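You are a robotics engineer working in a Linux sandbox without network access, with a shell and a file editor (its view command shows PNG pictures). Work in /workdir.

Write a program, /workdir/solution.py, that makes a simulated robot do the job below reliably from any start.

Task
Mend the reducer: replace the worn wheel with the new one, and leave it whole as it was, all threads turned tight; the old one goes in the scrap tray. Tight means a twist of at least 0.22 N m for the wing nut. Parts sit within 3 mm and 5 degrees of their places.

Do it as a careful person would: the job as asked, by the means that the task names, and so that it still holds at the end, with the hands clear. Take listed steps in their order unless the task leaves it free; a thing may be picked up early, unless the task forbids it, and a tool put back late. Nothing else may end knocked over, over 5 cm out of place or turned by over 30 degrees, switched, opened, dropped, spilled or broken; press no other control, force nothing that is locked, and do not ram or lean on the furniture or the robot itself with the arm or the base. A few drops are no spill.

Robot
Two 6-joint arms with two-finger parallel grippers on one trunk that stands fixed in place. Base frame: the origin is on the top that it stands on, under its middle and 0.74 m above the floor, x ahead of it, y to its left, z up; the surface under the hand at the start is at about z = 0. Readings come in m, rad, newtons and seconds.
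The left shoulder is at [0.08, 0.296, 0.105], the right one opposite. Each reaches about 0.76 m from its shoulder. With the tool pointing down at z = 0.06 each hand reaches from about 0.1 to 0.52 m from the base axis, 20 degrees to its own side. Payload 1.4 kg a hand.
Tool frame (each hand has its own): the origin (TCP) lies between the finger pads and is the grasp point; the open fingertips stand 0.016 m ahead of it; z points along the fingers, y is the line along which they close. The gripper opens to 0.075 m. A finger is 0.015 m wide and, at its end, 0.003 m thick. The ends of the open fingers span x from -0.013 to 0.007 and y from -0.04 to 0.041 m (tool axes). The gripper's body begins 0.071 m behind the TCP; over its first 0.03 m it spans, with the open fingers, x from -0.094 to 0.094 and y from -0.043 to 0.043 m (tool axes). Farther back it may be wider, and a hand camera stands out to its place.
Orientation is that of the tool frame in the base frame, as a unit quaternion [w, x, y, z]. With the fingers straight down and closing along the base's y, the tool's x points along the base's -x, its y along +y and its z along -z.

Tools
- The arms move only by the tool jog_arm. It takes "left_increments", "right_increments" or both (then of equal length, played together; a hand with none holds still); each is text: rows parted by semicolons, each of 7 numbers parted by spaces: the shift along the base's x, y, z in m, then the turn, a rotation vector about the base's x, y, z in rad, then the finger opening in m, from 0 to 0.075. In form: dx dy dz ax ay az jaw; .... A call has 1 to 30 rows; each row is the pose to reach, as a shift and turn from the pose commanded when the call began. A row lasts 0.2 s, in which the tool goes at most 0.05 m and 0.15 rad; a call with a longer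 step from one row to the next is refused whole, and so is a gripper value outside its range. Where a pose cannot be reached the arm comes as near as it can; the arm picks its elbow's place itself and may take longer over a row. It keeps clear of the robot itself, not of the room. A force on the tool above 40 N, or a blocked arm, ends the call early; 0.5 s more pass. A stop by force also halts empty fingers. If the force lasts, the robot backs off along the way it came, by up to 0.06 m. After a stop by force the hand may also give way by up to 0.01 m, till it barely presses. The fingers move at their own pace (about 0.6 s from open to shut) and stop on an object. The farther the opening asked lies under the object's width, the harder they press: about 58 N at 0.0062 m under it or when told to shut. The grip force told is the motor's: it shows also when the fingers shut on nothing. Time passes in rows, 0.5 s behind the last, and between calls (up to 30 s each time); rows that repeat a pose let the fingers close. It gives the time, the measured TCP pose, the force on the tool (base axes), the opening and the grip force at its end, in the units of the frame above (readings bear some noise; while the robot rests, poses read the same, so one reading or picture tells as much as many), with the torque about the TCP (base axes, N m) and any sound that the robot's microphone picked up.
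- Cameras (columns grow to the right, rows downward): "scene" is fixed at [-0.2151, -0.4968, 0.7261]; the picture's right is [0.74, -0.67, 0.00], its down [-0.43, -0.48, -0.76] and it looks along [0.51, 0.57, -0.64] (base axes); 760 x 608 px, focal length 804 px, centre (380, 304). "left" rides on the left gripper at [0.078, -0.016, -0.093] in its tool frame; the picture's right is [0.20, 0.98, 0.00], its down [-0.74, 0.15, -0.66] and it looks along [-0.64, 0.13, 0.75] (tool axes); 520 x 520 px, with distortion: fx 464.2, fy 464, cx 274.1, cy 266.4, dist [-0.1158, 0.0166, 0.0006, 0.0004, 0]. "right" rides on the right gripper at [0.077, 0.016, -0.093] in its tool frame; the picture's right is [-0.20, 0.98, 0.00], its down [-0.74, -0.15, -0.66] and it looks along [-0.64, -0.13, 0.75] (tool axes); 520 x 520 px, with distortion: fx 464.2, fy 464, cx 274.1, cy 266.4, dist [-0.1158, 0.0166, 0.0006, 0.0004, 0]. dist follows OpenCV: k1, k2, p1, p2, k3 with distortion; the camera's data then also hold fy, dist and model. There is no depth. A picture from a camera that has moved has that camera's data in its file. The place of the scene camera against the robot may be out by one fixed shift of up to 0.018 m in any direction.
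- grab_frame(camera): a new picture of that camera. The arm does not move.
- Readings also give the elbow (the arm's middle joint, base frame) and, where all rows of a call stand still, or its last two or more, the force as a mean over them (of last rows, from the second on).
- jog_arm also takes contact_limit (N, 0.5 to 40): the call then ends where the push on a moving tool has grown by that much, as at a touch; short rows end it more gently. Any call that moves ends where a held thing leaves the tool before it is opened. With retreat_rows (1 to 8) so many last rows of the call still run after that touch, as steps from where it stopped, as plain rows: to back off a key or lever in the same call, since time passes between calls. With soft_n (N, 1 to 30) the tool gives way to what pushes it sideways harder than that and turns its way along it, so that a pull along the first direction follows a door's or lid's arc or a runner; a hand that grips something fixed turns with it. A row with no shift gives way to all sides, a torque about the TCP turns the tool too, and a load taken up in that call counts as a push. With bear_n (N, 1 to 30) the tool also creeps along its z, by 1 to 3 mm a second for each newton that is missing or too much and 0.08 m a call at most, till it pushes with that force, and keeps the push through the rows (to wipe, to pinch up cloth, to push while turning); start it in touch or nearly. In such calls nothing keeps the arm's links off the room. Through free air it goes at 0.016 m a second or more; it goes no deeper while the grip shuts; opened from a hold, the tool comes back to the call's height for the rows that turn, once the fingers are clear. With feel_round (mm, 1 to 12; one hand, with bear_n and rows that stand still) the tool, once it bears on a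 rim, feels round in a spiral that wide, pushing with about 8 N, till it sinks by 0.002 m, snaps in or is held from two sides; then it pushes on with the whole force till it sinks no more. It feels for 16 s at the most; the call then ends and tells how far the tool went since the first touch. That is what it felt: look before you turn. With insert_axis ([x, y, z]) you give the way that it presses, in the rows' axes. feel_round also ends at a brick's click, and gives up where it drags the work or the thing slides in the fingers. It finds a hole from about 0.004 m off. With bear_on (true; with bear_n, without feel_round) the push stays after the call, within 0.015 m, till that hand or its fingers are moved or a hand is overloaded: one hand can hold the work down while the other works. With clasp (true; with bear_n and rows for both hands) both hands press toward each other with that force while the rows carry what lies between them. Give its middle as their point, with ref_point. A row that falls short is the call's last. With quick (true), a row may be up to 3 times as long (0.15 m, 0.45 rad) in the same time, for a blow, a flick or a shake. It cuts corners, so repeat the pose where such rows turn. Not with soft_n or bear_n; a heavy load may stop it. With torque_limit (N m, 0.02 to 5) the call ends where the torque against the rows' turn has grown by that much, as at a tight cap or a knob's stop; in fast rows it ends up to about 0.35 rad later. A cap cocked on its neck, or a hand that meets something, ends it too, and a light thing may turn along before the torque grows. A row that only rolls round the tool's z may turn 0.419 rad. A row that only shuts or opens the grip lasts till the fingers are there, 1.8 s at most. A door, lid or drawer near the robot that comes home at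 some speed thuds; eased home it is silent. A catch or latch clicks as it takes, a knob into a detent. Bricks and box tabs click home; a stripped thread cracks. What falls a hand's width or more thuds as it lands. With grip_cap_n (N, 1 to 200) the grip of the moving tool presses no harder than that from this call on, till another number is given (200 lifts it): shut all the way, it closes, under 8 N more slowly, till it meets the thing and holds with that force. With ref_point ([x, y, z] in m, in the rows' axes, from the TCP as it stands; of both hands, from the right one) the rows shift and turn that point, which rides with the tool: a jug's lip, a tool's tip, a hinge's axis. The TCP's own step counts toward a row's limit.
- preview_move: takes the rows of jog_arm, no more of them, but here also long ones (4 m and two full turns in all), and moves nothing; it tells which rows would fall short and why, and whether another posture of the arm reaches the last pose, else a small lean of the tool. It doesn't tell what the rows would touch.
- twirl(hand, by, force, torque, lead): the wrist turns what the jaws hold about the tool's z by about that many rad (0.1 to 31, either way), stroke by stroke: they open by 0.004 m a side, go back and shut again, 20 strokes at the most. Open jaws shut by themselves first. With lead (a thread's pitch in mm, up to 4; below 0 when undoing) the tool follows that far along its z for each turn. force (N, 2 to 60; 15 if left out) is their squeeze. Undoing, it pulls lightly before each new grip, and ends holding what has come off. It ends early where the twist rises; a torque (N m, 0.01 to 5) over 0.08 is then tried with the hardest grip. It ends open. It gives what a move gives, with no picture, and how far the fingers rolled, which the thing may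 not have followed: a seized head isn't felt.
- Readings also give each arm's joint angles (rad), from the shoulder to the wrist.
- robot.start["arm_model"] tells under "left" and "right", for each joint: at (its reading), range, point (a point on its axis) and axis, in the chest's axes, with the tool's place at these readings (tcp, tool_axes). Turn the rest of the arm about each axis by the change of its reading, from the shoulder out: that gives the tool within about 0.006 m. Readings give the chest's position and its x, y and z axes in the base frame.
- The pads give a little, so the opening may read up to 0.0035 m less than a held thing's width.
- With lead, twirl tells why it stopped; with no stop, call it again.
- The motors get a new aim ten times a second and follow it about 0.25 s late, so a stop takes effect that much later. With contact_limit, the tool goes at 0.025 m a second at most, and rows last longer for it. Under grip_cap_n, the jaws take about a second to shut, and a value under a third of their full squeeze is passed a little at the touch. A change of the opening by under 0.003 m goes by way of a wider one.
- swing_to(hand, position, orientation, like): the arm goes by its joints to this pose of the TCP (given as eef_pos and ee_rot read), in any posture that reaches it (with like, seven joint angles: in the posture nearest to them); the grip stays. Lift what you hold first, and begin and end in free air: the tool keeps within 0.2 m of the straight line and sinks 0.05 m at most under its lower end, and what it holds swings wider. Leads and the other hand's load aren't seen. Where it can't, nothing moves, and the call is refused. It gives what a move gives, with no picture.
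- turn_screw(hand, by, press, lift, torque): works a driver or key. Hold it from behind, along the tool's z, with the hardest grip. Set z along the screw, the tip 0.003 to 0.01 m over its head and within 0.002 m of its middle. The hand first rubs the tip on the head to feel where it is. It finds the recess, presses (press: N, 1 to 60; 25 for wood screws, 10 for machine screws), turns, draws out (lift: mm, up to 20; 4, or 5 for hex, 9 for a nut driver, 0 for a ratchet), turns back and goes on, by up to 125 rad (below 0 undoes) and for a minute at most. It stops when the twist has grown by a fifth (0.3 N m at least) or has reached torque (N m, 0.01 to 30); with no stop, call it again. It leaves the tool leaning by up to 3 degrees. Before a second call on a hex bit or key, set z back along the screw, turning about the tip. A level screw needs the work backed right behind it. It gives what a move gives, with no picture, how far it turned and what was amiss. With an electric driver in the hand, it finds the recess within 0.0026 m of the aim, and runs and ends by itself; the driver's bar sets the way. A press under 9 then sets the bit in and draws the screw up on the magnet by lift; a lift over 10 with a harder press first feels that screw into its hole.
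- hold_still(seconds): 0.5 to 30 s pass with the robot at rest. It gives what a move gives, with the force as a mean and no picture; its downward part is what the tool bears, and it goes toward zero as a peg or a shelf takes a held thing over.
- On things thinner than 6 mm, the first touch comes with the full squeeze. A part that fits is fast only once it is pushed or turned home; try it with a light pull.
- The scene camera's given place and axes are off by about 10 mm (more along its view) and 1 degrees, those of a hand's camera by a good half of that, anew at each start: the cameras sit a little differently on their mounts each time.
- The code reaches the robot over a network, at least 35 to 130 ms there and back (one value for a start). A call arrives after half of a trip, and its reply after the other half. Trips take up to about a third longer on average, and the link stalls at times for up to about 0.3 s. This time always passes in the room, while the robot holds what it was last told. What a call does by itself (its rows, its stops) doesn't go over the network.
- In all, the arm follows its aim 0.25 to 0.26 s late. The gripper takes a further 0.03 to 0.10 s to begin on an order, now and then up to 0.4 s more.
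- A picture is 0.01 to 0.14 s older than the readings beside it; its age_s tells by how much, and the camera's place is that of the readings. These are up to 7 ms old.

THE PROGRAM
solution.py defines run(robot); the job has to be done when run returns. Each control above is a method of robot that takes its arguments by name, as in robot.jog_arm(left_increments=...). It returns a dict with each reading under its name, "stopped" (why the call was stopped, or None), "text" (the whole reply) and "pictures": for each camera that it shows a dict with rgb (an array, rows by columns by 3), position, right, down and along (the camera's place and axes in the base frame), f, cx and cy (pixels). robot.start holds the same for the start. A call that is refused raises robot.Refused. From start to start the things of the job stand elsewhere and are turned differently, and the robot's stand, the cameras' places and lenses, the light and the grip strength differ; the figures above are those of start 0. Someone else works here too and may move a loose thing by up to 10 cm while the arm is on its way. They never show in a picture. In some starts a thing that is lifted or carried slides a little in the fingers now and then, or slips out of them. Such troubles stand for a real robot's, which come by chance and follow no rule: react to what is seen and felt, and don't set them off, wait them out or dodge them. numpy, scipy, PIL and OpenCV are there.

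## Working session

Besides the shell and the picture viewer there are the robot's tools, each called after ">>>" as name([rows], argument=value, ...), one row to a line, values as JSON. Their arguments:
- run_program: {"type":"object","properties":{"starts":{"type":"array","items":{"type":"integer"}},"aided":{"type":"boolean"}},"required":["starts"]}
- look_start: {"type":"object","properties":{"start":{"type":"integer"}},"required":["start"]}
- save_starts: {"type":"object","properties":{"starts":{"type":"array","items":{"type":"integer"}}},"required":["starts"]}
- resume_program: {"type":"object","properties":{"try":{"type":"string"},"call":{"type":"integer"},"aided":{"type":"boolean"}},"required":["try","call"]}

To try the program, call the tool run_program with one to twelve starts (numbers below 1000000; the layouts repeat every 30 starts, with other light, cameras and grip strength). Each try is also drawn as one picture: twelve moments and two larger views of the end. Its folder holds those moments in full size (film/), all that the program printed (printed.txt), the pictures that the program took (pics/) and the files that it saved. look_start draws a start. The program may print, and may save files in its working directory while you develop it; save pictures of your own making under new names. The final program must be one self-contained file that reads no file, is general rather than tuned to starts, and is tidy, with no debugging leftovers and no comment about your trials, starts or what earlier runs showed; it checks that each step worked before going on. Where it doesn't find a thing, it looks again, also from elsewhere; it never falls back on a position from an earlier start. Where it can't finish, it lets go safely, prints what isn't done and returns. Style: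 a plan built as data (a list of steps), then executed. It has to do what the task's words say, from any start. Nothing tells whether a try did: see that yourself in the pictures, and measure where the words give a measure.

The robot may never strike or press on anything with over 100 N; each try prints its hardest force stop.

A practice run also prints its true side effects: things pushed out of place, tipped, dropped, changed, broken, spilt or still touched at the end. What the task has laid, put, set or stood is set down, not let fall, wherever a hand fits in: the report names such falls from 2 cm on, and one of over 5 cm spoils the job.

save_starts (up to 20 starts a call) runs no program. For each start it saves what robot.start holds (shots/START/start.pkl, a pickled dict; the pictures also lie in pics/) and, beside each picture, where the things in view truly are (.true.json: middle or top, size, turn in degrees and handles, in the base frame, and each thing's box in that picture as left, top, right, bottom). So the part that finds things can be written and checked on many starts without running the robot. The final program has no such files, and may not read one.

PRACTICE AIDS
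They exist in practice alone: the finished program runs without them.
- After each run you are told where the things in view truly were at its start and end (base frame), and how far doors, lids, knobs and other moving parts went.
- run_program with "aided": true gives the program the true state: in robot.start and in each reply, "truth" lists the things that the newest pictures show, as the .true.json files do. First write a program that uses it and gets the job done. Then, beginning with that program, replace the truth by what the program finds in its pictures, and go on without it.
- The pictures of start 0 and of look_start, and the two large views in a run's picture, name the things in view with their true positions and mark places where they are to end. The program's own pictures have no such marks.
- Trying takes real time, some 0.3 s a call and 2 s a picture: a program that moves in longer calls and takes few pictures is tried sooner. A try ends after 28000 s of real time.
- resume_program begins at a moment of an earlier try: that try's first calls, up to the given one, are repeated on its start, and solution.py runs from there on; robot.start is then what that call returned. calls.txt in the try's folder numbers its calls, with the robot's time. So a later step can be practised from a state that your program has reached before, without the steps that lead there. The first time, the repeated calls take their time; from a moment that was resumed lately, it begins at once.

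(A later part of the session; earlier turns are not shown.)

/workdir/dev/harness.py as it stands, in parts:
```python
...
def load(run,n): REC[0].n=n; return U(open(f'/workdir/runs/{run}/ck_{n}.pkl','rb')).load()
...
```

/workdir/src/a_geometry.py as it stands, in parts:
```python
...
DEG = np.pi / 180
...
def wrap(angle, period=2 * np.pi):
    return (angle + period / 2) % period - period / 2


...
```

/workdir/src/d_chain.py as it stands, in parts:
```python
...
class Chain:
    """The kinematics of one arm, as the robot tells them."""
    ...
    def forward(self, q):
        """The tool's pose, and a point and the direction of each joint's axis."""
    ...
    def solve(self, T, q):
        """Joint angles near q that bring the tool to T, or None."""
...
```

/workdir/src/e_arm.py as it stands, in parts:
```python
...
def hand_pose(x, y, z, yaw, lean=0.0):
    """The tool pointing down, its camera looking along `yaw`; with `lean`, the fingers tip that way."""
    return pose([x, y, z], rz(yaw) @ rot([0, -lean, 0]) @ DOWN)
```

View /workdir/pics/a.png

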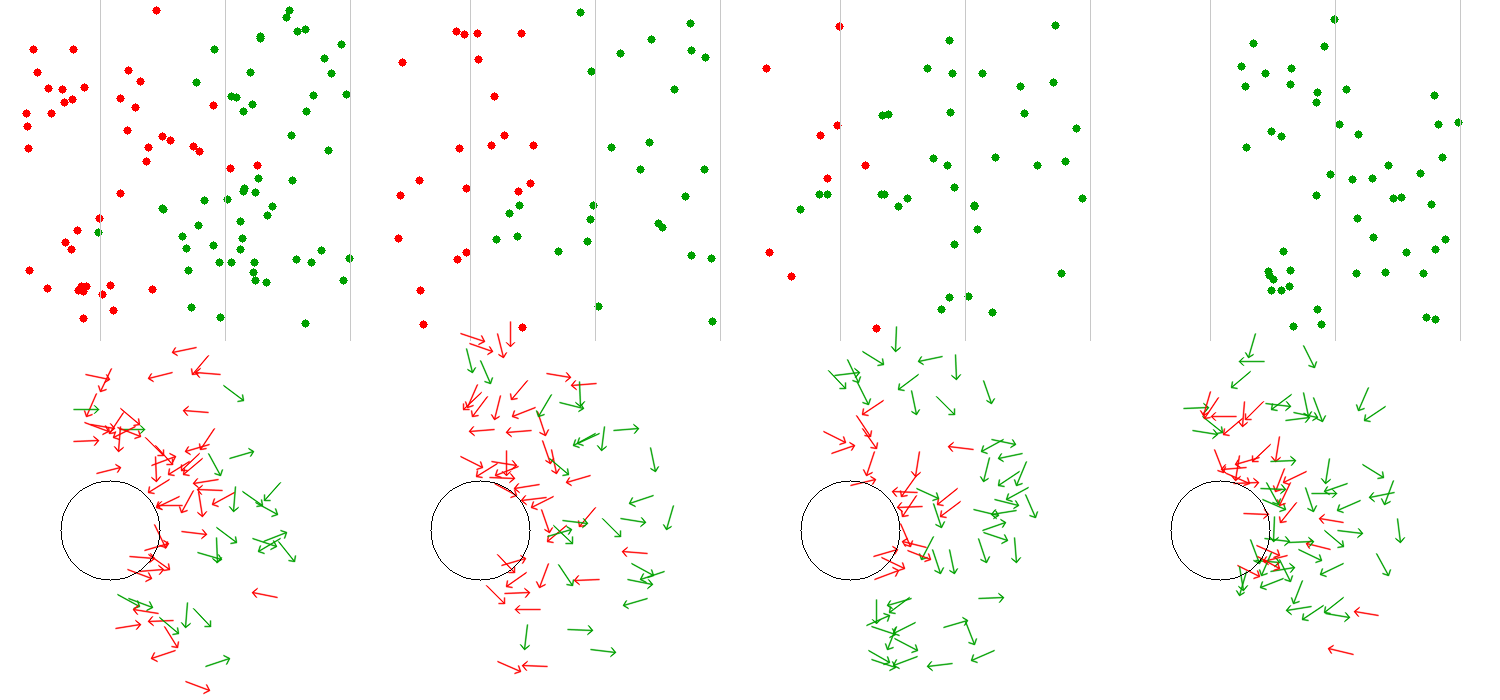

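```bash
cd /workdir && cat > dev/kp.py <<'E'
exec(open('dev/lib.py').read())
import re
ch=Chain(pickle.load(open('shots/15/start.pkl','rb')),'left'); X=[];Y=[]
for run in ('008','009','010'):
  x=[];y=[]
  for l in open(f'runs/{run}_start15/printed.txt'):
    if ' dq ' not in l: continue
    v=[np.array(m.split(),float) for m in re.findall(r'\[([^\]]*)\]',l)]; yaw=float(re.search(r'yaw (\S+)',l)[1])*DEG
    T=hand_pose(*v[0],yaw); b=np.arctan2(v[0][1]-300,v[0][0]-60)
    q=ch.solve(T,[ch.axes[0,2]*b,.2,1.7,1.2,1.57,ch.axes[5,2]*wrap(yaw-b)]); _,P,A=ch.forward(q)
    y.append(np.c_[np.cross(A,T[:3,3]-P)/1000,A]@np.r_[v[1],v[2]]); x.append(v[3]/1000)
  X+=list(x-np.mean(x,0)); Y+=list(y-np.mean(y,0))
X=np.array(X);Y=np.array(Y)
for j in range(6): print(j,(X[:,j]@Y[:,j])/(X[:,j]@X[:,j]),Y[:,j].std()/X[:,j].std(),np.corrcoef(X[:,j],Y[:,j])[0,1])
print(ch.range)
E
python3 dev/kp.py; cat layouts.txt | cut -c1-200
```

```text
0 9.433491507403534 22.961355663441623 0.41084209685507633
1 -17.29090035165866 35.88857572053926 -0.48179399724026856
2 52.96713401378372 75.2565467578545 0.703820947089305
3 35.80505438912776 73.56500599207364 0.4867131308734701
4 -10.608288598126316 40.025441933195324 -0.26503863757037677
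5 -4.864529162951276 8.63186786558306 -0.5635546371541554
[[-2.58  3.02]
 [-1.54  2.06]
 [ 0.03  3.05]
 [-1.54  1.54]
 [ 0.03  3.11]
 [-2.06  2.06]]
0 L [0.3871, 0.2214, 0.1271] R [0.3971, -0.2959, 0.1267] cam [-0.2151 -0.4968  0.7261] [0.0, -0.0001, 0.1049]
     keyed shaft [0.22, 0.15, 0.047] [0.022, 0.022, 0.086] -180.0
     new wheel [0.069, 0.161, 0.016] [0.062, 0.062, 0.032] 97.0
     side cover [0.22, 0.15, 0.061] [0.104, 0.104, 0.026] -90.0
     wing nut [0.18, 0.19, 0.069] [0.036, 0.014, 0.022] -90.0
     wing nut [0.26, 0.11, 0.069] [0.036, 0.014, 0.022] -90.0
     leaflet [0.49, 0.27, 0.133] [0.42, 0.193, 0.265] -88.0
     reducer housing [0.227, 0.14, 0.036] [0.133, 0.118, 0.071] -90.0
     scrap tray [0.194, -0.069, 0.018] [0.13, 0.16, 0.035] 83.0
1 L [0.3915, 0.296, 0.122] R [0.3969, -0.2954, 0.124] cam [-0.2929 -0.4286  0.6677] [-0.0001, -0.0001, 0.105]
     keyed shaft [0.22, 0.05, 0.047] [0.022, 0.022, 0.086] -180.0
     new wheel [0.057, -0.101, 0.016] [0.062, 0.062, 0.032] -148.0
     side cover [0.22, 0.05, 0.061] [0.104, 0.104, 0.026] -90.0
     wing nut [0.18, 0.09, 0.069] [0.036, 0.014, 0.022] -90.0
     wing nut [0.26, 0.01, 0.069] [0.036, 0.014, 0.022] -90.0
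     leaflet [0.518, 0.091, 0.133] [0.42, 0.193, 0.265] -95.0
     scrap tray [0.203, -0.211, 0.018] [0.13, 0.16, 0.035] -95.0
     reducer housing [0.227, 0.04, 0.036] [0.133, 0.118, 0.071] -90.0
2 L [0.304, 0.2963, 0.1322] R [0.3976, -0.2952, 0.1245] cam [-0.3061 -0.8379  0.8194] [0.0, -0.0, 0.1049]
     keyed shaft [0.22, 0.15, 0.047] [0.022, 0.022, 0.086] -180.0
     new wheel [0.108, -0.02, 0.016] [0.062, 0.062, 0.032] -165.0
     side cover [0.22, 0.15, 0.061] [0.104, 0.104, 0.026] -90.0
     wing nut [0.18, 0.19, 0.069] [0.036, 0.014, 0.022] -90.0
     wing nut [0.26, 0.11, 0.069] [0.036, 0.014, 0.022] -90.0
     scrap tray [0.281, -0.206, 0.018] [0.13, 0.16, 0.035] -91.0
     reducer housing [0.227, 0.14, 0.036] [0.133, 0.118, 0.071] -90.0
     leaflet [0.432, 0.109, 0.133] [0.42, 0.193, 0.265] -91.0
3 L [0.3052, 0.2965, 0.1221] R [0.3964, -0.2956, 0.1243] cam [-0.2106 -0.4553  0.7674] [-0.0, -0.0001, 0.1049]
     keyed shaft [0.17, 0.15, 0.047] [0.022, 0.022, 0.086] -180.0
     new wheel [0.247, 0.01, 0.016] [0.062, 0.062, 0.032] 159.0
     side cover [0.17, 0.15, 0.061] [0.104, 0.104, 0.026] -90.0
     wing nut [0.13, 0.19, 0.069] [0.036, 0.014, 0.022] -90.0
     wing nut [0.21, 0.11, 0.069] [0.036, 0.014, 0.022] -90.0
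     reducer housing [0.177, 0.14, 0.036] [0.133, 0.118, 0.071] -90.0
     leaflet [0.456, 0.088, 0.133] [0.42, 0.193, 0.265] -87.0
     scrap tray [0.225, -0.121, 0.018] [0.13, 0.16, 0.035] -98.0
4 L [0.3969, 0.2957, 0.1282] R [0.3042, -0.2965, 0.1268] cam [-0.1269  0.36    0.9306] [0.0001, 0.0, 0.1049]
     keyed shaft [0.22, -0.15, 0.047] [0.022, 0.022, 0.086] -180.0
     new wheel [0.051, -0.132, 0.016] [0.062, 0.062, 0.032] -146.0
     side cover [0.22, -0.15, 0.061] [0.104, 0.104, 0.026] -90.0
     wing nut [0.18, -0.11, 0.069] [0.036, 0.014, 0.022] -90.0
     wing nut [0.26, -0.19, 0.069] [0.036, 0.014, 0.022] -90.0
     leaflet [0.462, -0.235, 0.133] [0.42, 0.193, 0.265] -89.0
     reducer housing [0.227, -0.16, 0.036] [0.133, 0.118, 0.071] -90.0
     scrap tray [0.114, -0.508, 0.018] [0.13, 0.16, 0.035] -87.0
5 L [0.3965, 0.2958, 0.1277] R [0.3048, -0.2963, 0.127] cam [0.0548 0.4774 0.7998] [0.0001, -0.0001, 0.105]
     keyed shaft [0.22, -0.05, 0.047] [0.022, 0.022, 0.086] -180.0
     new wheel [0.108, 0.109, 0.016] [0.062, 0.062, 0.032] 20.0
     side cover [0.22, -0.05, 0.061] [0.104, 0.104, 0.026] -90.0
     wing nut [0.18, -0.01, 0.069] [0.036, 0.014, 0.022] -90.0
     wing nut [0.26, -0.09, 0.069] [0.036, 0.014, 0.022] -90.0
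     scrap tray [0.256, -0.239, 0.018] [0.13, 0.16, 0.035] -19.0
     reducer housing [0.227, -0.06, 0.036] [0.133, 0.118, 0.071] -90.0
     leaflet [0.512, -0.098, 0.133] [0.42, 0.193, 0.265] -101.0
6 L [0.3969, 0.2956, 0.1202] R [0.3967, -0.2959, 0.1243] cam [-0.6969  0.9753  0.994 ] [0.0, -0.0, 0.105]
     keyed shaft [0.22, 0.05, 0.047] [0.022, 0.022, 0.086] -180.0
     new wheel [0.092, -0.121, 0.016] [0.062, 0.062, 0.032] 174.0
     side cover [0.22, 0.05, 0.061] [0.104, 0.104, 0.026] -90.0
     wing nut [0.18, 0.09, 0.069] [0.036, 0.014, 0.022] -90.0
     wing nut [0.26, 0.01, 0.069] [0.036, 0.014, 0.022] -90.0
     scrap tray [0.221, -0.252, 0.018] [0.13, 0.16, 0.035] -92.0
     leaflet [0.518, 0.033, 0.133] [0.42, 0.193, 0.265] -85.0
     reducer housing [0.227, 0.04, 0.036] [0.133, 0.118, 0.071] -90.0
7 L [0.3048, 0.296, 0.1275] R [0.3928, -0.2955, 0.1262] cam [-0.383  -0.4606  0.6051] [-0.0001, -0.0002, 0.105]
     keyed shaft [0.22, 0.15, 0.047] [0.022, 0.022, 0.086] -180.0
     new wheel [0.085, 0.09, 0.016] [0.062, 0.062, 0.032] 47.0
     side cover [0.22, 0.15, 0.061] [0.104, 0.104, 0.026] -90.0
     wing nut [0.18, 0.19, 0.069] [0.036, 0.014, 0.022] -90.0
     wing nut [0.26, 0.11, 0.069] [0.036, 0.014, 0.022] -90.0
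     leaflet [0.473, 0.246, 0.133] [0.42, 0.193, 0.265] -104.0
     reducer housing [0.227, 0.14, 0.036] [0.133, 0.118, 0.071] -90.0
     scrap tray [0.203, -0.103, 0.018] [0.13, 0.16, 0.035] -73.0
8 L [0.3959, 0.2953, 0.1214] R [0.397, -0.295, 0.1244] cam [-0.1542  0.6594  1.0908] [-0.0001, 0.0001, 0.1051]
     keyed shaft [0.22, -0.15, 0.047] [0.022, 0.022, 0.086] -180.0
     new wheel [0.318, -0.002, 0.016] [0.062, 0.062, 0.032] -90.0
     side cover [0.22, -0.15, 0.061] [0.104, 0.104, 0.026] -90.0
     wing nut [0.18, -0.11, 0.069] [0.036, 0.014, 0.022] -90.0
     wing nut [0.26, -0.19, 0.069] [0.036, 0.014, 0.022] -90.0
     reducer housing [0.227, -0.16, 0.036] [0.133, 0.118, 0.071] -90.0
     leaflet [0.544, -0.083, 0.133] [0.42, 0.193, 0.265] -93.0
     scrap tray [0.189, -0.511, 0.018] [0.13, 0.16, 0.035] -103.0
9 L [0.3977, 0.2954, 0.1275] R [0.3972, -0.2956, 0.1244] cam [-0.3355 -0.4127  0.7062] [0.0001, 0.0001, 0.105]
     keyed shaft [0.22, 0.15, 0.047] [0.022, 0.022, 0.086] -180.0
     new wheel [0.098, 0.16, 0.016] [0.062, 0.062, 0.032] 131.0
     side cover [0.22, 0.15, 0.061] [0.104, 0.104, 0.026] -90.0
     wing nut [0.18, 0.19, 0.069] [0.036, 0.014, 0.022] -90.0
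     wing nut [0.26, 0.11, 0.069] [0.036, 0.014, 0.022] -90.0
     leaflet [0.503, 0.209, 0.133] [0.42, 0.193, 0.265] -104.0
     reducer housing [0.227, 0.14, 0.036] [0.133, 0.118, 0.071] -90.0
     scrap tray [0.177, -0.079, 0.018] [0.13, 0.16, 0.035] 141.0
10 L [0.3047, 0.296, 0.134] R [0.3987, -0.2958, 0.1246] cam [-0.5866 -0.522   0.8922] [-0.0, -0.0, 0.105]
     keyed shaft [0.22, 0.15, 0.047] [0.022, 0.022, 0.086] -180.0
     new wheel [0.199, 0.012, 0.016] [0.062, 0.062, 0.032] 126.0
     side cover [0.22, 0.15, 0.061] [0.104, 0.104, 0.026] -90.0
     wing nut [0.18, 0.19, 0.069] [0.036, 0.014, 0.022] -90.0
     wing nut [0.26, 0.11, 0.069] [0.036, 0.014, 0.022] -90.0
     scrap tray [0.336, -0.199, 0.018] [0.13, 0.16, 0.035] -123.0
     reducer housing [0.227, 0.14, 0.036] [0.133, 0.118, 0.071] -90.0
     leaflet [0.465, 0.17, 0.133] [0.42, 0.193, 0.265] -100.0
11 L [0.3043, 0.2959, 0.1255] R [0.3957, -0.2957, 0.1256] cam [-0.304  -0.4723  0.6939] [0.0001, -0.0, 0.1049]
     keyed shaft [0.17, 0.2, 0.047] [0.022, 0.022, 0.086] -180.0
     new wheel [0.141, 0.01, 0.016] [0.062, 0.062, 0.032] -69.0
     side cover [0.17, 0.2, 0.061] [0.104, 0.104, 0.026] -90.0
     wing nut [0.13, 0.24, 0.069] [0.036, 0.014, 0.022] -90.0
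     wing nut [0.21, 0.16, 0.069] [0.036, 0.014, 0.022] -90.0
     leaflet [0.406, 0.234, 0.133] [0.42, 0.193, 0.265] -100.0
     reducer housing [0.177, 0.19, 0.036] [0.133, 0.118, 0.071] -90.0
     scrap tray [0.289, -0.135, 0.018] [0.13, 0.16, 0.035] -74.0
12 L [0.3055, 0.2954, 0.1249] R [0.3967, -0.2956, 0.1245] cam [-0.2783 -0.5451  1.1036] [0.0, -0.0001, 0.1048]
     keyed shaft [0.22, 0.15, 0.047] [0.022, 0.022, 0.086] -180.0
     new wheel [0.256, -0.017, 0.016] [0.062, 0.062, 0.032] -101.0
     side cover [0.22, 0.15, 0.061] [0.104, 0.104, 0.026] -90.0
     wing nut [0.18, 0.19, 0.069] [0.036, 0.014, 0.022] -90.0
     wing nut [0.26, 0.11, 0.069] [0.036, 0.014, 0.022] -90.0
     leaflet [0.432, 0.176, 0.133] [0.42, 0.193, 0.265] -89.0
     reducer housing [0.227, 0.14, 0.036] [0.133, 0.118, 0.071] -90.0
     scrap tray [0.226, -0.175, 0.018] [0.13, 0.16, 0.035] -95.0
13 L [0.3043, 0.2959, 0.1308] R [0.3985, -0.2955, 0.1239] cam [-0.3412  0.5939  0.3054] [-0.0001, 0.0001, 0.1049]
     keyed shaft [0.22, 0.05, 0.047] [0.022, 0.022, 0.086] -180.0
     new wheel [0.256, -0.101, 0.016] [0.062, 0.062, 0.032] 32.0
     side cover [0.22, 0.05, 0.061] [0.104, 0.104, 0.026] -90.0
     wing nut [0.18, 0.09, 0.069] [0.036, 0.014, 0.022] -90.0
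     wing nut [0.26, 0.01, 0.069] [0.036, 0.014, 0.022] -90.0
     scrap tray [0.309, -0.249, 0.018] [0.13, 0.16, 0.035] -89.0
     leaflet [0.473, 0.137, 0.133] [0.42, 0.193, 0.265] -81.0
     reducer housing [0.227, 0.04, 0.036] [0.133, 0.118, 0.071] -90.0
14 L [0.3029, 0.2975, 0.143] R [0.3979, -0.2957, 0.1306] cam [-0.2952 -0.8285  0.9085] [-0.0, 0.0001, 0.1052]
     keyed shaft [0.22, 0.05, 0.047] [0.022, 0.022, 0.086] -180.0
     new wheel [0.078, -0.078, 0.016] [0.062, 0.062, 0.032] -171.0
     side cover [0.22, 0.05, 0.061] [0.104, 0.104, 0.026] -90.0
     wing nut [0.18, 0.09, 0.069] [0.036, 0.014, 0.022] -90.0
     wing nut [0.26, 0.01, 0.069] [0.036, 0.014, 0.022] -90.0
     scrap tray [0.247, -0.281, 0.018] [0.13, 0.16, 0.035] -61.0
     leaflet [0.451, 0.134, 0.133] [0.42, 0.193, 0.265] -91.0
     reducer housing [0.227, 0.04, 0.036] [0.133, 0.118, 0.071] -90.0
15 L [0.3975, 0.2957, 0.1175] R [0.3978, -0.2955, 0.1243] cam [-0.3483 -0.6827  0.9835] [-0.0002, 0.0001, 0.105]
     keyed shaft [0.22, 0.15, 0.047] [0.022, 0.022, 0.086] -180.0
     new wheel [0.344, 0.152, 0.016] [0.062, 0.062, 0.032] 9.0
     side cover [0.22, 0.15, 0.061] [0.104, 0.104, 0.026] -90.0
     wing nut [0.18, 0.19, 0.069] [0.036, 0.014, 0.022] -90.0
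     wing nut [0.26, 0.11, 0.069] [0.036, 0.014, 0.022] -90.0
     leaflet [0.539, 0.143, 0.133] [0.42, 0.193, 0.265] -88.0
     reducer housing [0.227, 0.14, 0.036] [0.133, 0.118, 0.071] -90.0
     scrap tray [0.174, -0.099, 0.018] [0.13, 0.16, 0.035] 100.0
16 L [0.3065, 0.2959, 0.1225] R [0.3979, -0.2954, 0.1239] cam [-0.2914  0.3553  0.7681] [-0.0, 0.0001, 0.1051]
     keyed shaft [0.22, 0.15, 0.047] [0.022, 0.022, 0.086] -180.0
     new wheel [0.282, 0.0, 0.016] [0.062, 0.062, 0.032] 49.0
     side cover [0.22, 0.15, 0.061] [0.104, 0.104, 0.026] -90.0
     wing nut [0.18, 0.19, 0.069] [0.036, 0.014, 0.022] -90.0
     wing nut [0.26, 0.11, 0.069] [0.036, 0.014, 0.022] -90.0
     scrap tray [0.311, -0.201, 0.018] [0.13, 0.16, 0.035] -91.0
     leaflet [0.491, 0.252, 0.133] [0.42, 0.193, 0.265] -74.0
     reducer housing [0.227, 0.14, 0.036] [0.133, 0.118, 0.071] -90.0
17 L [0.3933, 0.2959, 0.1239] R [0.3957, -0.2959, 0.1253] cam [-0.3967  0.6739  1.5203] [-0.0002, 0.0, 0.105]
     keyed shaft [0.22, -0.15, 0.047] [0.022, 0.022, 0.086] -180.0
     new wheel [0.162, -0.023, 0.016] [0.062, 0.062, 0.032] 53.0
     side cover [0.22, -0.15, 0.061] [0.104, 0.104, 0.026] -90.0
     wing nut [0.18, -0.11, 0.069] [0.036, 0.014, 0.022] -90.0
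     wing nut [0.26, -0.19, 0.069] [0.036, 0.014, 0.022] -90.0
     leaflet [0.514, -0.207, 0.133] [0.42, 0.193, 0.265] -86.0
     reducer housing [0.227, -0.16, 0.036] [0.133, 0.118, 0.071] -90.0
     scrap tray [0.185, -0.517, 0.018] [0.13, 0.16, 0.035] -123.0
18 L [0.3958, 0.296, 0.1215] R [0.3961, -0.2959, 0.1249] cam [-0.1857 -0.7187  1.0502] [0.0001, -0.0003, 0.1049]
     keyed shaft [0.22, 0.05, 0.047] [0.022, 0.022, 0.086] -180.0
     new wheel [0.2, -0.091, 0.016] [0.062, 0.062, 0.032] 124.0
     side cover [0.22, 0.05, 0.061] [0.104, 0.104, 0.026] -90.0
     wing nut [0.18, 0.09, 0.069] [0.036, 0.014, 0.022] -90.0
     wing nut [0.26, 0.01, 0.069] [0.036, 0.014, 0.022] -90.0
     scrap tray [0.304, -0.261, 0.018] [0.13, 0.16, 0.035] -82.0
     leaflet [0.545, 0.126, 0.133] [0.42, 0.193, 0.265] -88.0
     reducer housing [0.227, 0.04, 0.036] [0.133, 0.118, 0.071] -90.0
19 L [0.3967, 0.296, 0.121] R [0.3979, -0.2957, 0.1243] cam [-0.2061  0.5412  0.7402] [-0.0001, -0.0001, 0.1051]
     keyed shaft [0.22, 0.15, 0.047] [0.022, 0.022, 0.086] -180.0
     new wheel [0.335, -0.015, 0.016] [0.062, 0.062, 0.032] 113.0
     side cover [0.22, 0.15, 0.061] [0.104, 0.104, 0.026] -90.0
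     wing nut [0.18, 0.19, 0.069] [0.036, 0.014, 0.022] -90.0
     wing nut [0.26, 0.11, 0.069] [0.036, 0.014, 0.022] -90.0
     leaflet [0.505, 0.205, 0.133] [0.42, 0.193, 0.265] -91.0
     scrap tray [0.337, -0.194, 0.018] [0.13, 0.16, 0.035] -105.0
     reducer housing [0.227, 0.14, 0.036] [0.133, 0.118, 0.071] -90.0
20 L [0.3964, 0.2954, 0.1211] R [0.3979, -0.2953, 0.1242] cam [-0.1772 -0.3847  0.8548] [-0.0, 0.0, 0.105]
     keyed shaft [0.22, 0.1, 0.047] [0.022, 0.022, 0.086] -180.0
     new wheel [0.251, -0.071, 0.016] [0.062, 0.062, 0.032] -124.0
     side cover [0.22, 0.1, 0.061] [0.104, 0.104, 0.026] -90.0
     wing nut [0.18, 0.14, 0.069] [0.036, 0.014, 0.022] -90.0
     wing nut [0.26, 0.06, 0.069] [0.036, 0.014, 0.022] -90.0
     leaflet [0.542, 0.185, 0.133] [0.42, 0.193, 0.265] -94.0
     scrap tray [0.216, -0.239, 0.018] [0.13, 0.16, 0.035] -78.0
     reducer housing [0.227, 0.09, 0.036] [0.133, 0.118, 0.071] -90.0
21 L [0.3977, 0.295, 0.1116] R [0.3982, -0.2953, 0.1232] cam [-0.3362 -0.4619  0.5621] [0.0001, -0.0001, 0.1052]
     keyed shaft [0.22, 0.15, 0.047] [0.022, 0.022, 0.086] -180.0
     new wheel [0.344, 0.147, 0.016] [0.062, 0.062, 0.032] 28.0
     side cover [0.22, 0.15, 0.061] [0.104, 0.104, 0.026] -90.0
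     wing nut [0.18, 0.19, 0.069] [0.036, 0.014, 0.022] -90.0
     wing nut [0.26, 0.11, 0.069] [0.036, 0.014, 0.022] -90.0
     reducer housing [0.227, 0.14, 0.036] [0.133, 0.118, 0.071] -90.0
     leaflet [0.532, 0.03, 0.133] [0.42, 0.193, 0.265] -97.0
     scrap tray [0.167, -0.137, 0.018] [0.13, 0.16, 0.035] -112.0
22 L [0.3867, 0.2212, 0.1297] R [0.3972, -0.2956, 0.1241] cam [-0.1582 -0.5031  0.8257] [0.0, -0.0, 0.105]
     keyed shaft [0.22, 0.05, 0.047] [0.022, 0.022, 0.086] -180.0
     new wheel [0.277, -0.136, 0.016] [0.062, 0.062, 0.032] 131.0
     side cover [0.22, 0.05, 0.061] [0.104, 0.104, 0.026] -90.0
     wing nut [0.18, 0.09, 0.069] [0.036, 0.014, 0.022] -90.0
     wing nut [0.26, 0.01, 0.069] [0.036, 0.014, 0.022] -90.0
     leaflet [0.496, 0.15, 0.133] [0.42, 0.193, 0.265] -84.0
     scrap tray [0.235, -0.31, 0.018] [0.13, 0.16, 0.035] -59.0
     reducer housing [0.227, 0.04, 0.036] [0.133, 0.118, 0.071] -90.0
23 L [0.3961, 0.2961, 0.1237] R [0.3923, -0.2956, 0.1274] cam [-0.4196  0.7321  0.8285] [-0.0001, -0.0, 0.1049]
     keyed shaft [0.22, 0.05, 0.047] [0.022, 0.022, 0.086] -180.0
     new wheel [0.063, 0.155, 0.016] [0.062, 0.062, 0.032] 44.0
     side cover [0.22, 0.05, 0.061] [0.104, 0.104, 0.026] -90.0
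     wing nut [0.18, 0.09, 0.069] [0.036, 0.014, 0.022] -90.0
     wing nut [0.26, 0.01, 0.069] [0.036, 0.014, 0.022] -90.0
     scrap tray [0.254, -0.185, 0.018] [0.13, 0.16, 0.035] 46.0
     leaflet [0.551, 0.084, 0.133] [0.42, 0.193, 0.265] -92.0
     reducer housing [0.227, 0.04, 0.036] [0.133, 0.118, 0.071] -90.0
24 L [0.3044, 0.2965, 0.1322] R [0.3972, -0.2959, 0.124] cam [-0.2855 -0.7686  0.9163] [-0.0, 0.0, 0.1051]
     keyed shaft [0.22, 0.15, 0.047] [0.022, 0.022, 0.086] -180.0
     new wheel [0.141, -0.003, 0.016] [0.062, 0.062, 0.032] 110.0
     side cover [0.22, 0.15, 0.061] [0.104, 0.104, 0.026] -90.0
     wing nut [0.18, 0.19, 0.069] [0.036, 0.014, 0.022] -90.0
     wing nut [0.26, 0.11, 0.069] [0.036, 0.014, 0.022] -90.0
     reducer housing [0.227, 0.14, 0.036] [0.133, 0.118, 0.071] -90.0
     leaflet [0.431, 0.116, 0.133] [0.42, 0.193, 0.265] -89.0
     scrap tray [0.214, -0.205, 0.018] [0.13, 0.16, 0.035] -106.0
25 L [0.3963, 0.2958, 0.1204] R [0.3968, -0.2957, 0.1239] cam [-0.093   0.4199  0.8699] [-0.0001, 0.0, 0.105]
     keyed shaft [0.22, 0.15, 0.047] [0.022, 0.022, 0.086] -180.0
     new wheel [0.286, -0.018, 0.016] [0.062, 0.062, 0.032] 18.0
     side cover [0.22, 0.15, 0.061] [0.104, 0.104, 0.026] -90.0
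     wing nut [0.18, 0.19, 0.069] [0.036, 0.014, 0.022] -90.0
     wing nut [0.26, 0.11, 0.069] [0.036, 0.014, 0.022] -90.0
     leaflet [0.527, 0.208, 0.133] [0.42, 0.193, 0.265] -84.0
     scrap tray [0.278, -0.195, 0.018] [0.13, 0.16, 0.035] -116.0
     reducer housing [0.227, 0.14, 0.036] [0.133, 0.118, 0.071] -90.0
26 L [0.304, 0.2962, 0.129] R [0.3962, -0.2954, 0.125] cam [-0.2744 -1.0276  0.4118] [0.0001, -0.0, 0.105]
     keyed shaft [0.22, 0.15, 0.047] [0.022, 0.022, 0.086] -180.0
     side cover [0.22, 0.15, 0.061] [0.104, 0.104, 0.026] -90.0
     wing nut [0.18, 0.19, 0.069] [0.036, 0.014, 0.022] -90.0
     wing nut [0.26, 0.11, 0.069] [0.036, 0.014, 0.022] -90.0
     scrap tray [0.259, -0.21, 0.018] [0.13, 0.16, 0.035] -63.0
     reducer housing [0.227, 0.14, 0.036] [0.133, 0.118, 0.071] -90.0
     leaflet [0.483, 0.147, 0.133] [0.42, 0.193, 0.265] -80.0
27 L [0.3959, 0.2952, 0.1206] R [0.3963, -0.2956, 0.1241] cam [-0.4882 -0.9805  1.1609] [0.0002, -0.0001, 0.105]
     keyed shaft [0.22, 0.15, 0.047] [0.022, 0.022, 0.086] -180.0
     new wheel [0.19, 0.298, 0.016] [0.062, 0.062, 0.032] 60.0
     side cover [0.22, 0.15, 0.061] [0.104, 0.104, 0.026] -90.0
     wing nut [0.18, 0.19, 0.069] [0.036, 0.014, 0.022] -90.0
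     wing nut [0.26, 0.11, 0.069] [0.036, 0.014, 0.022] -90.0
     scrap tray [0.311, -0.212, 0.018] [0.13, 0.16, 0.035] -53.0
     leaflet [0.545, 0.107, 0.133] [0.42, 0.193, 0.265] -91.0
     reducer housing [0.227, 0.14, 0.036] [0.133, 0.118, 0.071] -90.0
28 L [0.3961, 0.2959, 0.1396] R [0.3968, -0.2961, 0.1243] cam [-1.1732  0.978   1.3581] [0.0001, 0.0001, 0.105]
     keyed shaft [0.22, 0.1, 0.047] [0.022, 0.022, 0.086] -180.0
     new wheel [0.305, -0.027, 0.016] [0.062, 0.062, 0.032] -1.0
     side cover [0.22, 0.1, 0.061] [0.104, 0.104, 0.026] -90.0
     wing nut [0.18, 0.14, 0.069] [0.036, 0.014, 0.022] -90.0
     wing nut [0.26, 0.06, 0.069] [0.036, 0.014, 0.022] -90.0
     scrap tray [0.32, -0.201, 0.018] [0.13, 0.16, 0.035] -81.0
     leaflet [0.509, 0.115, 0.133] [0.42, 0.193, 0.265] -82.0
     reducer housing [0.227, 0.09, 0.036] [0.133, 0.118, 0.071] -90.0
29 L [0.3963, 0.2956, 0.135] R [0.3979, -0.2955, 0.1241] cam [-0.1707 -0.4752  0.7349] [0.0001, -0.0, 0.1051]
     keyed shaft [0.22, 0.15, 0.047] [0.022, 0.022, 0.086] -180.0
     new wheel [0.31, -0.026, 0.016] [0.062, 0.062, 0.032] 51.0
     side cover [0.22, 0.15, 0.061] [0.104, 0.104, 0.026] -90.0
     wing nut [0.18, 0.19, 0.069] [0.036, 0.014, 0.022] -90.0
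     wing nut [0.26, 0.11, 0.069] [0.036, 0.014, 0.022] -90.0
     leaflet [0.488, 0.201, 0.133] [0.42, 0.193, 0.265] -91.0
     scrap tray [0.357, -0.187, 0.018] [0.13, 0.16, 0.035] -61.0
     reducer housing [0.227, 0.14, 0.036] [0.133, 0.118, 0.071] -90.0
30 L [0.3869, 0.2212, 0.1268] R [0.3968, -0.296, 0.1265] cam [-0.1811 -0.6273  1.1248] [-0.0001, -0.0001, 0.1049]
     keyed shaft [0.22, 0.15, 0.047] [0.022, 0.022, 0.086] -180.0
     new wheel [0.069, 0.161, 0.016] [0.062, 0.062, 0.032] 97.0
     side cover [0.22, 0.15, 0.061] [0.104, 0.104, 0.026] -90.0
     wing nut [0.18, 0.19, 0.069] [0.036, 0.014, 0.022] -90.0
     wing nut [0.26, 0.11, 0.069] [0.036, 0.014, 0.022] -90.0
     leaflet [0.49, 0.27, 0.133] [0.42, 0.193, 0.265] -88.0
     reducer housing [0.227, 0.14, 0.036] [0.133, 0.118, 0.071] -90.0
     scrap tray [0.194, -0.069, 0.018] [0.13, 0.16, 0.035] 83.0
31 L [0.3915, 0.2961, 0.1221] R [0.397, -0.2952, 0.124] cam [-0.4737  0.8481  1.3066] [0.0, -0.0002, 0.105]
     keyed shaft [0.22, 0.05, 0.047] [0.022, 0.022, 0.086] -180.0
     new wheel [0.057, -0.101, 0.016] [0.062, 0.062, 0.032] -148.0
     side cover [0.22, 0.05, 0.061] [0.104, 0.104, 0.026] -90.0
     wing nut [0.18, 0.09, 0.069] [0.036, 0.014, 0.022] -90.0
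     wing nut [0.26, 0.01, 0.069] [0.036, 0.014, 0.022] -90.0
     leaflet [0.518, 0.091, 0.133] [0.42, 0.193, 0.265] -95.0
     scrap tray [0.203, -0.211, 0.018] [0.13, 0.16, 0.035] -95.0
     reducer housing [0.227, 0.04, 0.036] [0.133, 0.118, 0.071] -90.0
32 L [0.3039, 0.2962, 0.1325] R [0.3974, -0.2955, 0.1245] cam [-0.1748 -0.3866  0.8011] [-0.0001, -0.0001, 0.105]
     keyed shaft [0.22, 0.15, 0.047] [0.022, 0.022, 0.086] -180.0
     new wheel [0.108, -0.02, 0.016] [0.062, 0.062, 0.032] -165.0
     side cover [0.22, 0.15, 0.061] [0.104, 0.104, 0.026] -90.0
     wing nut [0.18, 0.19, 0.069] [0.036, 0.014, 0.022] -90.0
     wing nut [0.26, 0.11, 0.069] [0.036, 0.014, 0.022] -90.0
     scrap tray [0.281, -0.206, 0.018] [0.13, 0.16, 0.035] -91.0
     reducer housing [0.227, 0.14, 0.036] [0.133, 0.118, 0.071] -90.0
     leaflet [0.432, 0.109, 0.133] [0.42, 0.193, 0.265] -91.0
33 L [0.3053, 0.2965, 0.1223] R [0.3965, -0.2957, 0.1244] cam [-0.1844 -0.4362  0.7967] [0.0002, 0.0, 0.1051]
     keyed shaft [0.17, 0.15, 0.047] [0.022, 0.022, 0.086] -180.0
     new wheel [0.247, 0.01, 0.016] [0.062, 0.062, 0.032] 159.0
     side cover [0.17, 0.15, 0.061] [0.104, 0.104, 0.026] -90.0
     wing nut [0.13, 0.19, 0.069] [0.036, 0.014, 0.022] -90.0
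     wing nut [0.21, 0.11, 0.069] [0.036, 0.014, 0.022] -90.0
     reducer housing [0.177, 0.14, 0.036] [0.133, 0.118, 0.071] -90.0
     leaflet [0.456, 0.088, 0.133] [0.42, 0.193, 0.265] -87.0
     scrap tray [0.225, -0.121, 0.018] [0.13, 0.16, 0.035] -98.0
34 L [0.3965, 0.2958, 0.1281] R [0.3039, -0.2965, 0.1267] cam [-0.6834  1.0259  1.0861] [0.0001, 0.0, 0.1051]
     keyed shaft [0.22, -0.15, 0.047] [0.022, 0.022, 0.086] -180.0
     new wheel [0.051, -0.132, 0.016] [0.062, 0.062, 0.032] -146.0
     side cover [0.22, -0.15, 0.061] [0.104, 0.104, 0.026] -90.0
     wing nut [0.18, -0.11, 0.069] [0.036, 0.014, 0.022] -90.0
     wing nut [0.26, -0.19, 0.069] [0.036, 0.014, 0.022] -90.0
     leaflet [0.462, -0.235, 0.133] [0.42, 0.193, 0.265] -89.0
     reducer housing [0.227, -0.16, 0.036] [0.133, 0.118, 0.071] -90.0
     scrap tray [0.114, -0.508, 0.018] [0.13, 0.16, 0.035] -87.0
35 L [0.3962, 0.2957, 0.1279] R [0.3049, -0.2963, 0.1267] cam [-0.1147  0.7491  0.9871] [-0.0, -0.0001, 0.1051]
     keyed shaft [0.22, -0.05, 0.047] [0.022, 0.022, 0.086] -180.0
     new wheel [0.108, 0.109, 0.016] [0.062, 0.062, 0.032] 20.0
     side cover [0.22, -0.05, 0.061] [0.104, 0.104, 0.026] -90.0
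     wing nut [0.18, -0.01, 0.069] [0.036, 0.014, 0.022] -90.0
     wing nut [0.26, -0.09, 0.069] [0.036, 0.014, 0.022] -90.0
     scrap tray [0.256, -0.239, 0.018] [0.13, 0.16, 0.035] -19.0
     reducer housing [0.227, -0.06, 0.036] [0.133, 0.118, 0.071] -90.0
     leaflet [0.512, -0.098, 0.133] [0.42, 0.193, 0.265] -101.0
36 L [0.3969, 0.2955, 0.1205] R [0.3968, -0.296, 0.1243] cam [-0.2719  0.3729  0.7193] [-0.0, 0.0002, 0.1049]
     keyed shaft [0.22, 0.05, 0.047] [0.022, 0.022, 0.086] -180.0
     new wheel [0.092, -0.121, 0.016] [0.062, 0.062, 0.032] 174.0
     side cover [0.22, 0.05, 0.061] [0.104, 0.104, 0.026] -90.0
     wing nut [0.18, 0.09, 0.069] [0.036, 0.014, 0.022] -90.0
     wing nut [0.26, 0.01, 0.069] [0.036, 0.014, 0.022] -90.0
     scrap tray [0.221, -0.252, 0.018] [0.13, 0.16, 0.035] -92.0
     leaflet [0.518, 0.033, 0.133] [0.42, 0.193, 0.265] -85.0
     reducer housing [0.227, 0.04, 0.036] [0.133, 0.118, 0.071] -90.0
37 L [0.3047, 0.2958, 0.1275] R [0.3924, -0.2954, 0.1258] cam [-0.3432 -0.3923  0.7205] [0.0, 0.0001, 0.1049]
     keyed shaft [0.22, 0.15, 0.047] [0.022, 0.022, 0.086] -180.0
     new wheel [0.085, 0.09, 0.016] [0.062, 0.062, 0.032] 47.0
     side cover [0.22, 0.15, 0.061] [0.104, 0.104, 0.026] -90.0
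     wing nut [0.18, 0.19, 0.069] [0.036, 0.014, 0.022] -90.0
     wing nut [0.26, 0.11, 0.069] [0.036, 0.014, 0.022] -90.0
     leaflet [0.473, 0.246, 0.133] [0.42, 0.193, 0.265] -104.0
     reducer housing [0.227, 0.14, 0.036] [0.133, 0.118, 0.071] -90.0
     scrap tray [0.203, -0.103, 0.018] [0.13, 0.16, 0.035] -73.0
38 L [0.3962, 0.2955, 0.1215] R [0.397, -0.2951, 0.1244] cam [-0.3038  0.3788  0.7394] [-0.0, -0.0, 0.105]
     keyed shaft [0.22, -0.15, 0.047] [0.022, 0.022, 0.086] -180.0
     new wheel [0.318, -0.002, 0.016] [0.062, 0.062, 0.032] -90.0
     side cover [0.22, -0.15, 0.061] [0.104, 0.104, 0.026] -90.0
     wing nut [0.18, -0.11, 0.069] [0.036, 0.014, 0.022] -90.0
     wing nut [0.26, -0.19, 0.069] [0.036, 0.014, 0.022] -90.0
     reducer housing [0.227, -0.16, 0.036] [0.133, 0.118, 0.071] -90.0
     leaflet [0.544, -0.083, 0.133] [0.42, 0.193, 0.265] -93.0
     scrap tray [0.189, -0.511, 0.018] [0.13, 0.16, 0.035] -103.0
39 L [0.3979, 0.2953, 0.1276] R [0.3974, -0.2957, 0.1243] cam [-0.8333 -0.9246  0.983 ] [0.0, -0.0001, 0.105]
     keyed shaft [0.22, 0.15, 0.047] [0.022, 0.022, 0.086] -180.0
     new wheel [0.098, 0.16, 0.016] [0.062, 0.062, 0.032] 131.0
     side cover [0.22, 0.15, 0.061] [0.104, 0.104, 0.026] -90.0
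     wing nut [0.18, 0.19, 0.069] [0.036, 0.014, 0.022] -90.0
     wing nut [0.26, 0.11, 0.069] [0.036, 0.014, 0.022] -90.0
     leaflet [0.503, 0.209, 0.133] [0.42, 0.193, 0.265] -104.0
     reducer housing [0.227, 0.14, 0.036] [0.133, 0.118, 0.071] -90.0
     scrap tray [0.177, -0.079, 0.018] [0.13, 0.16, 0.035] 141.0
```

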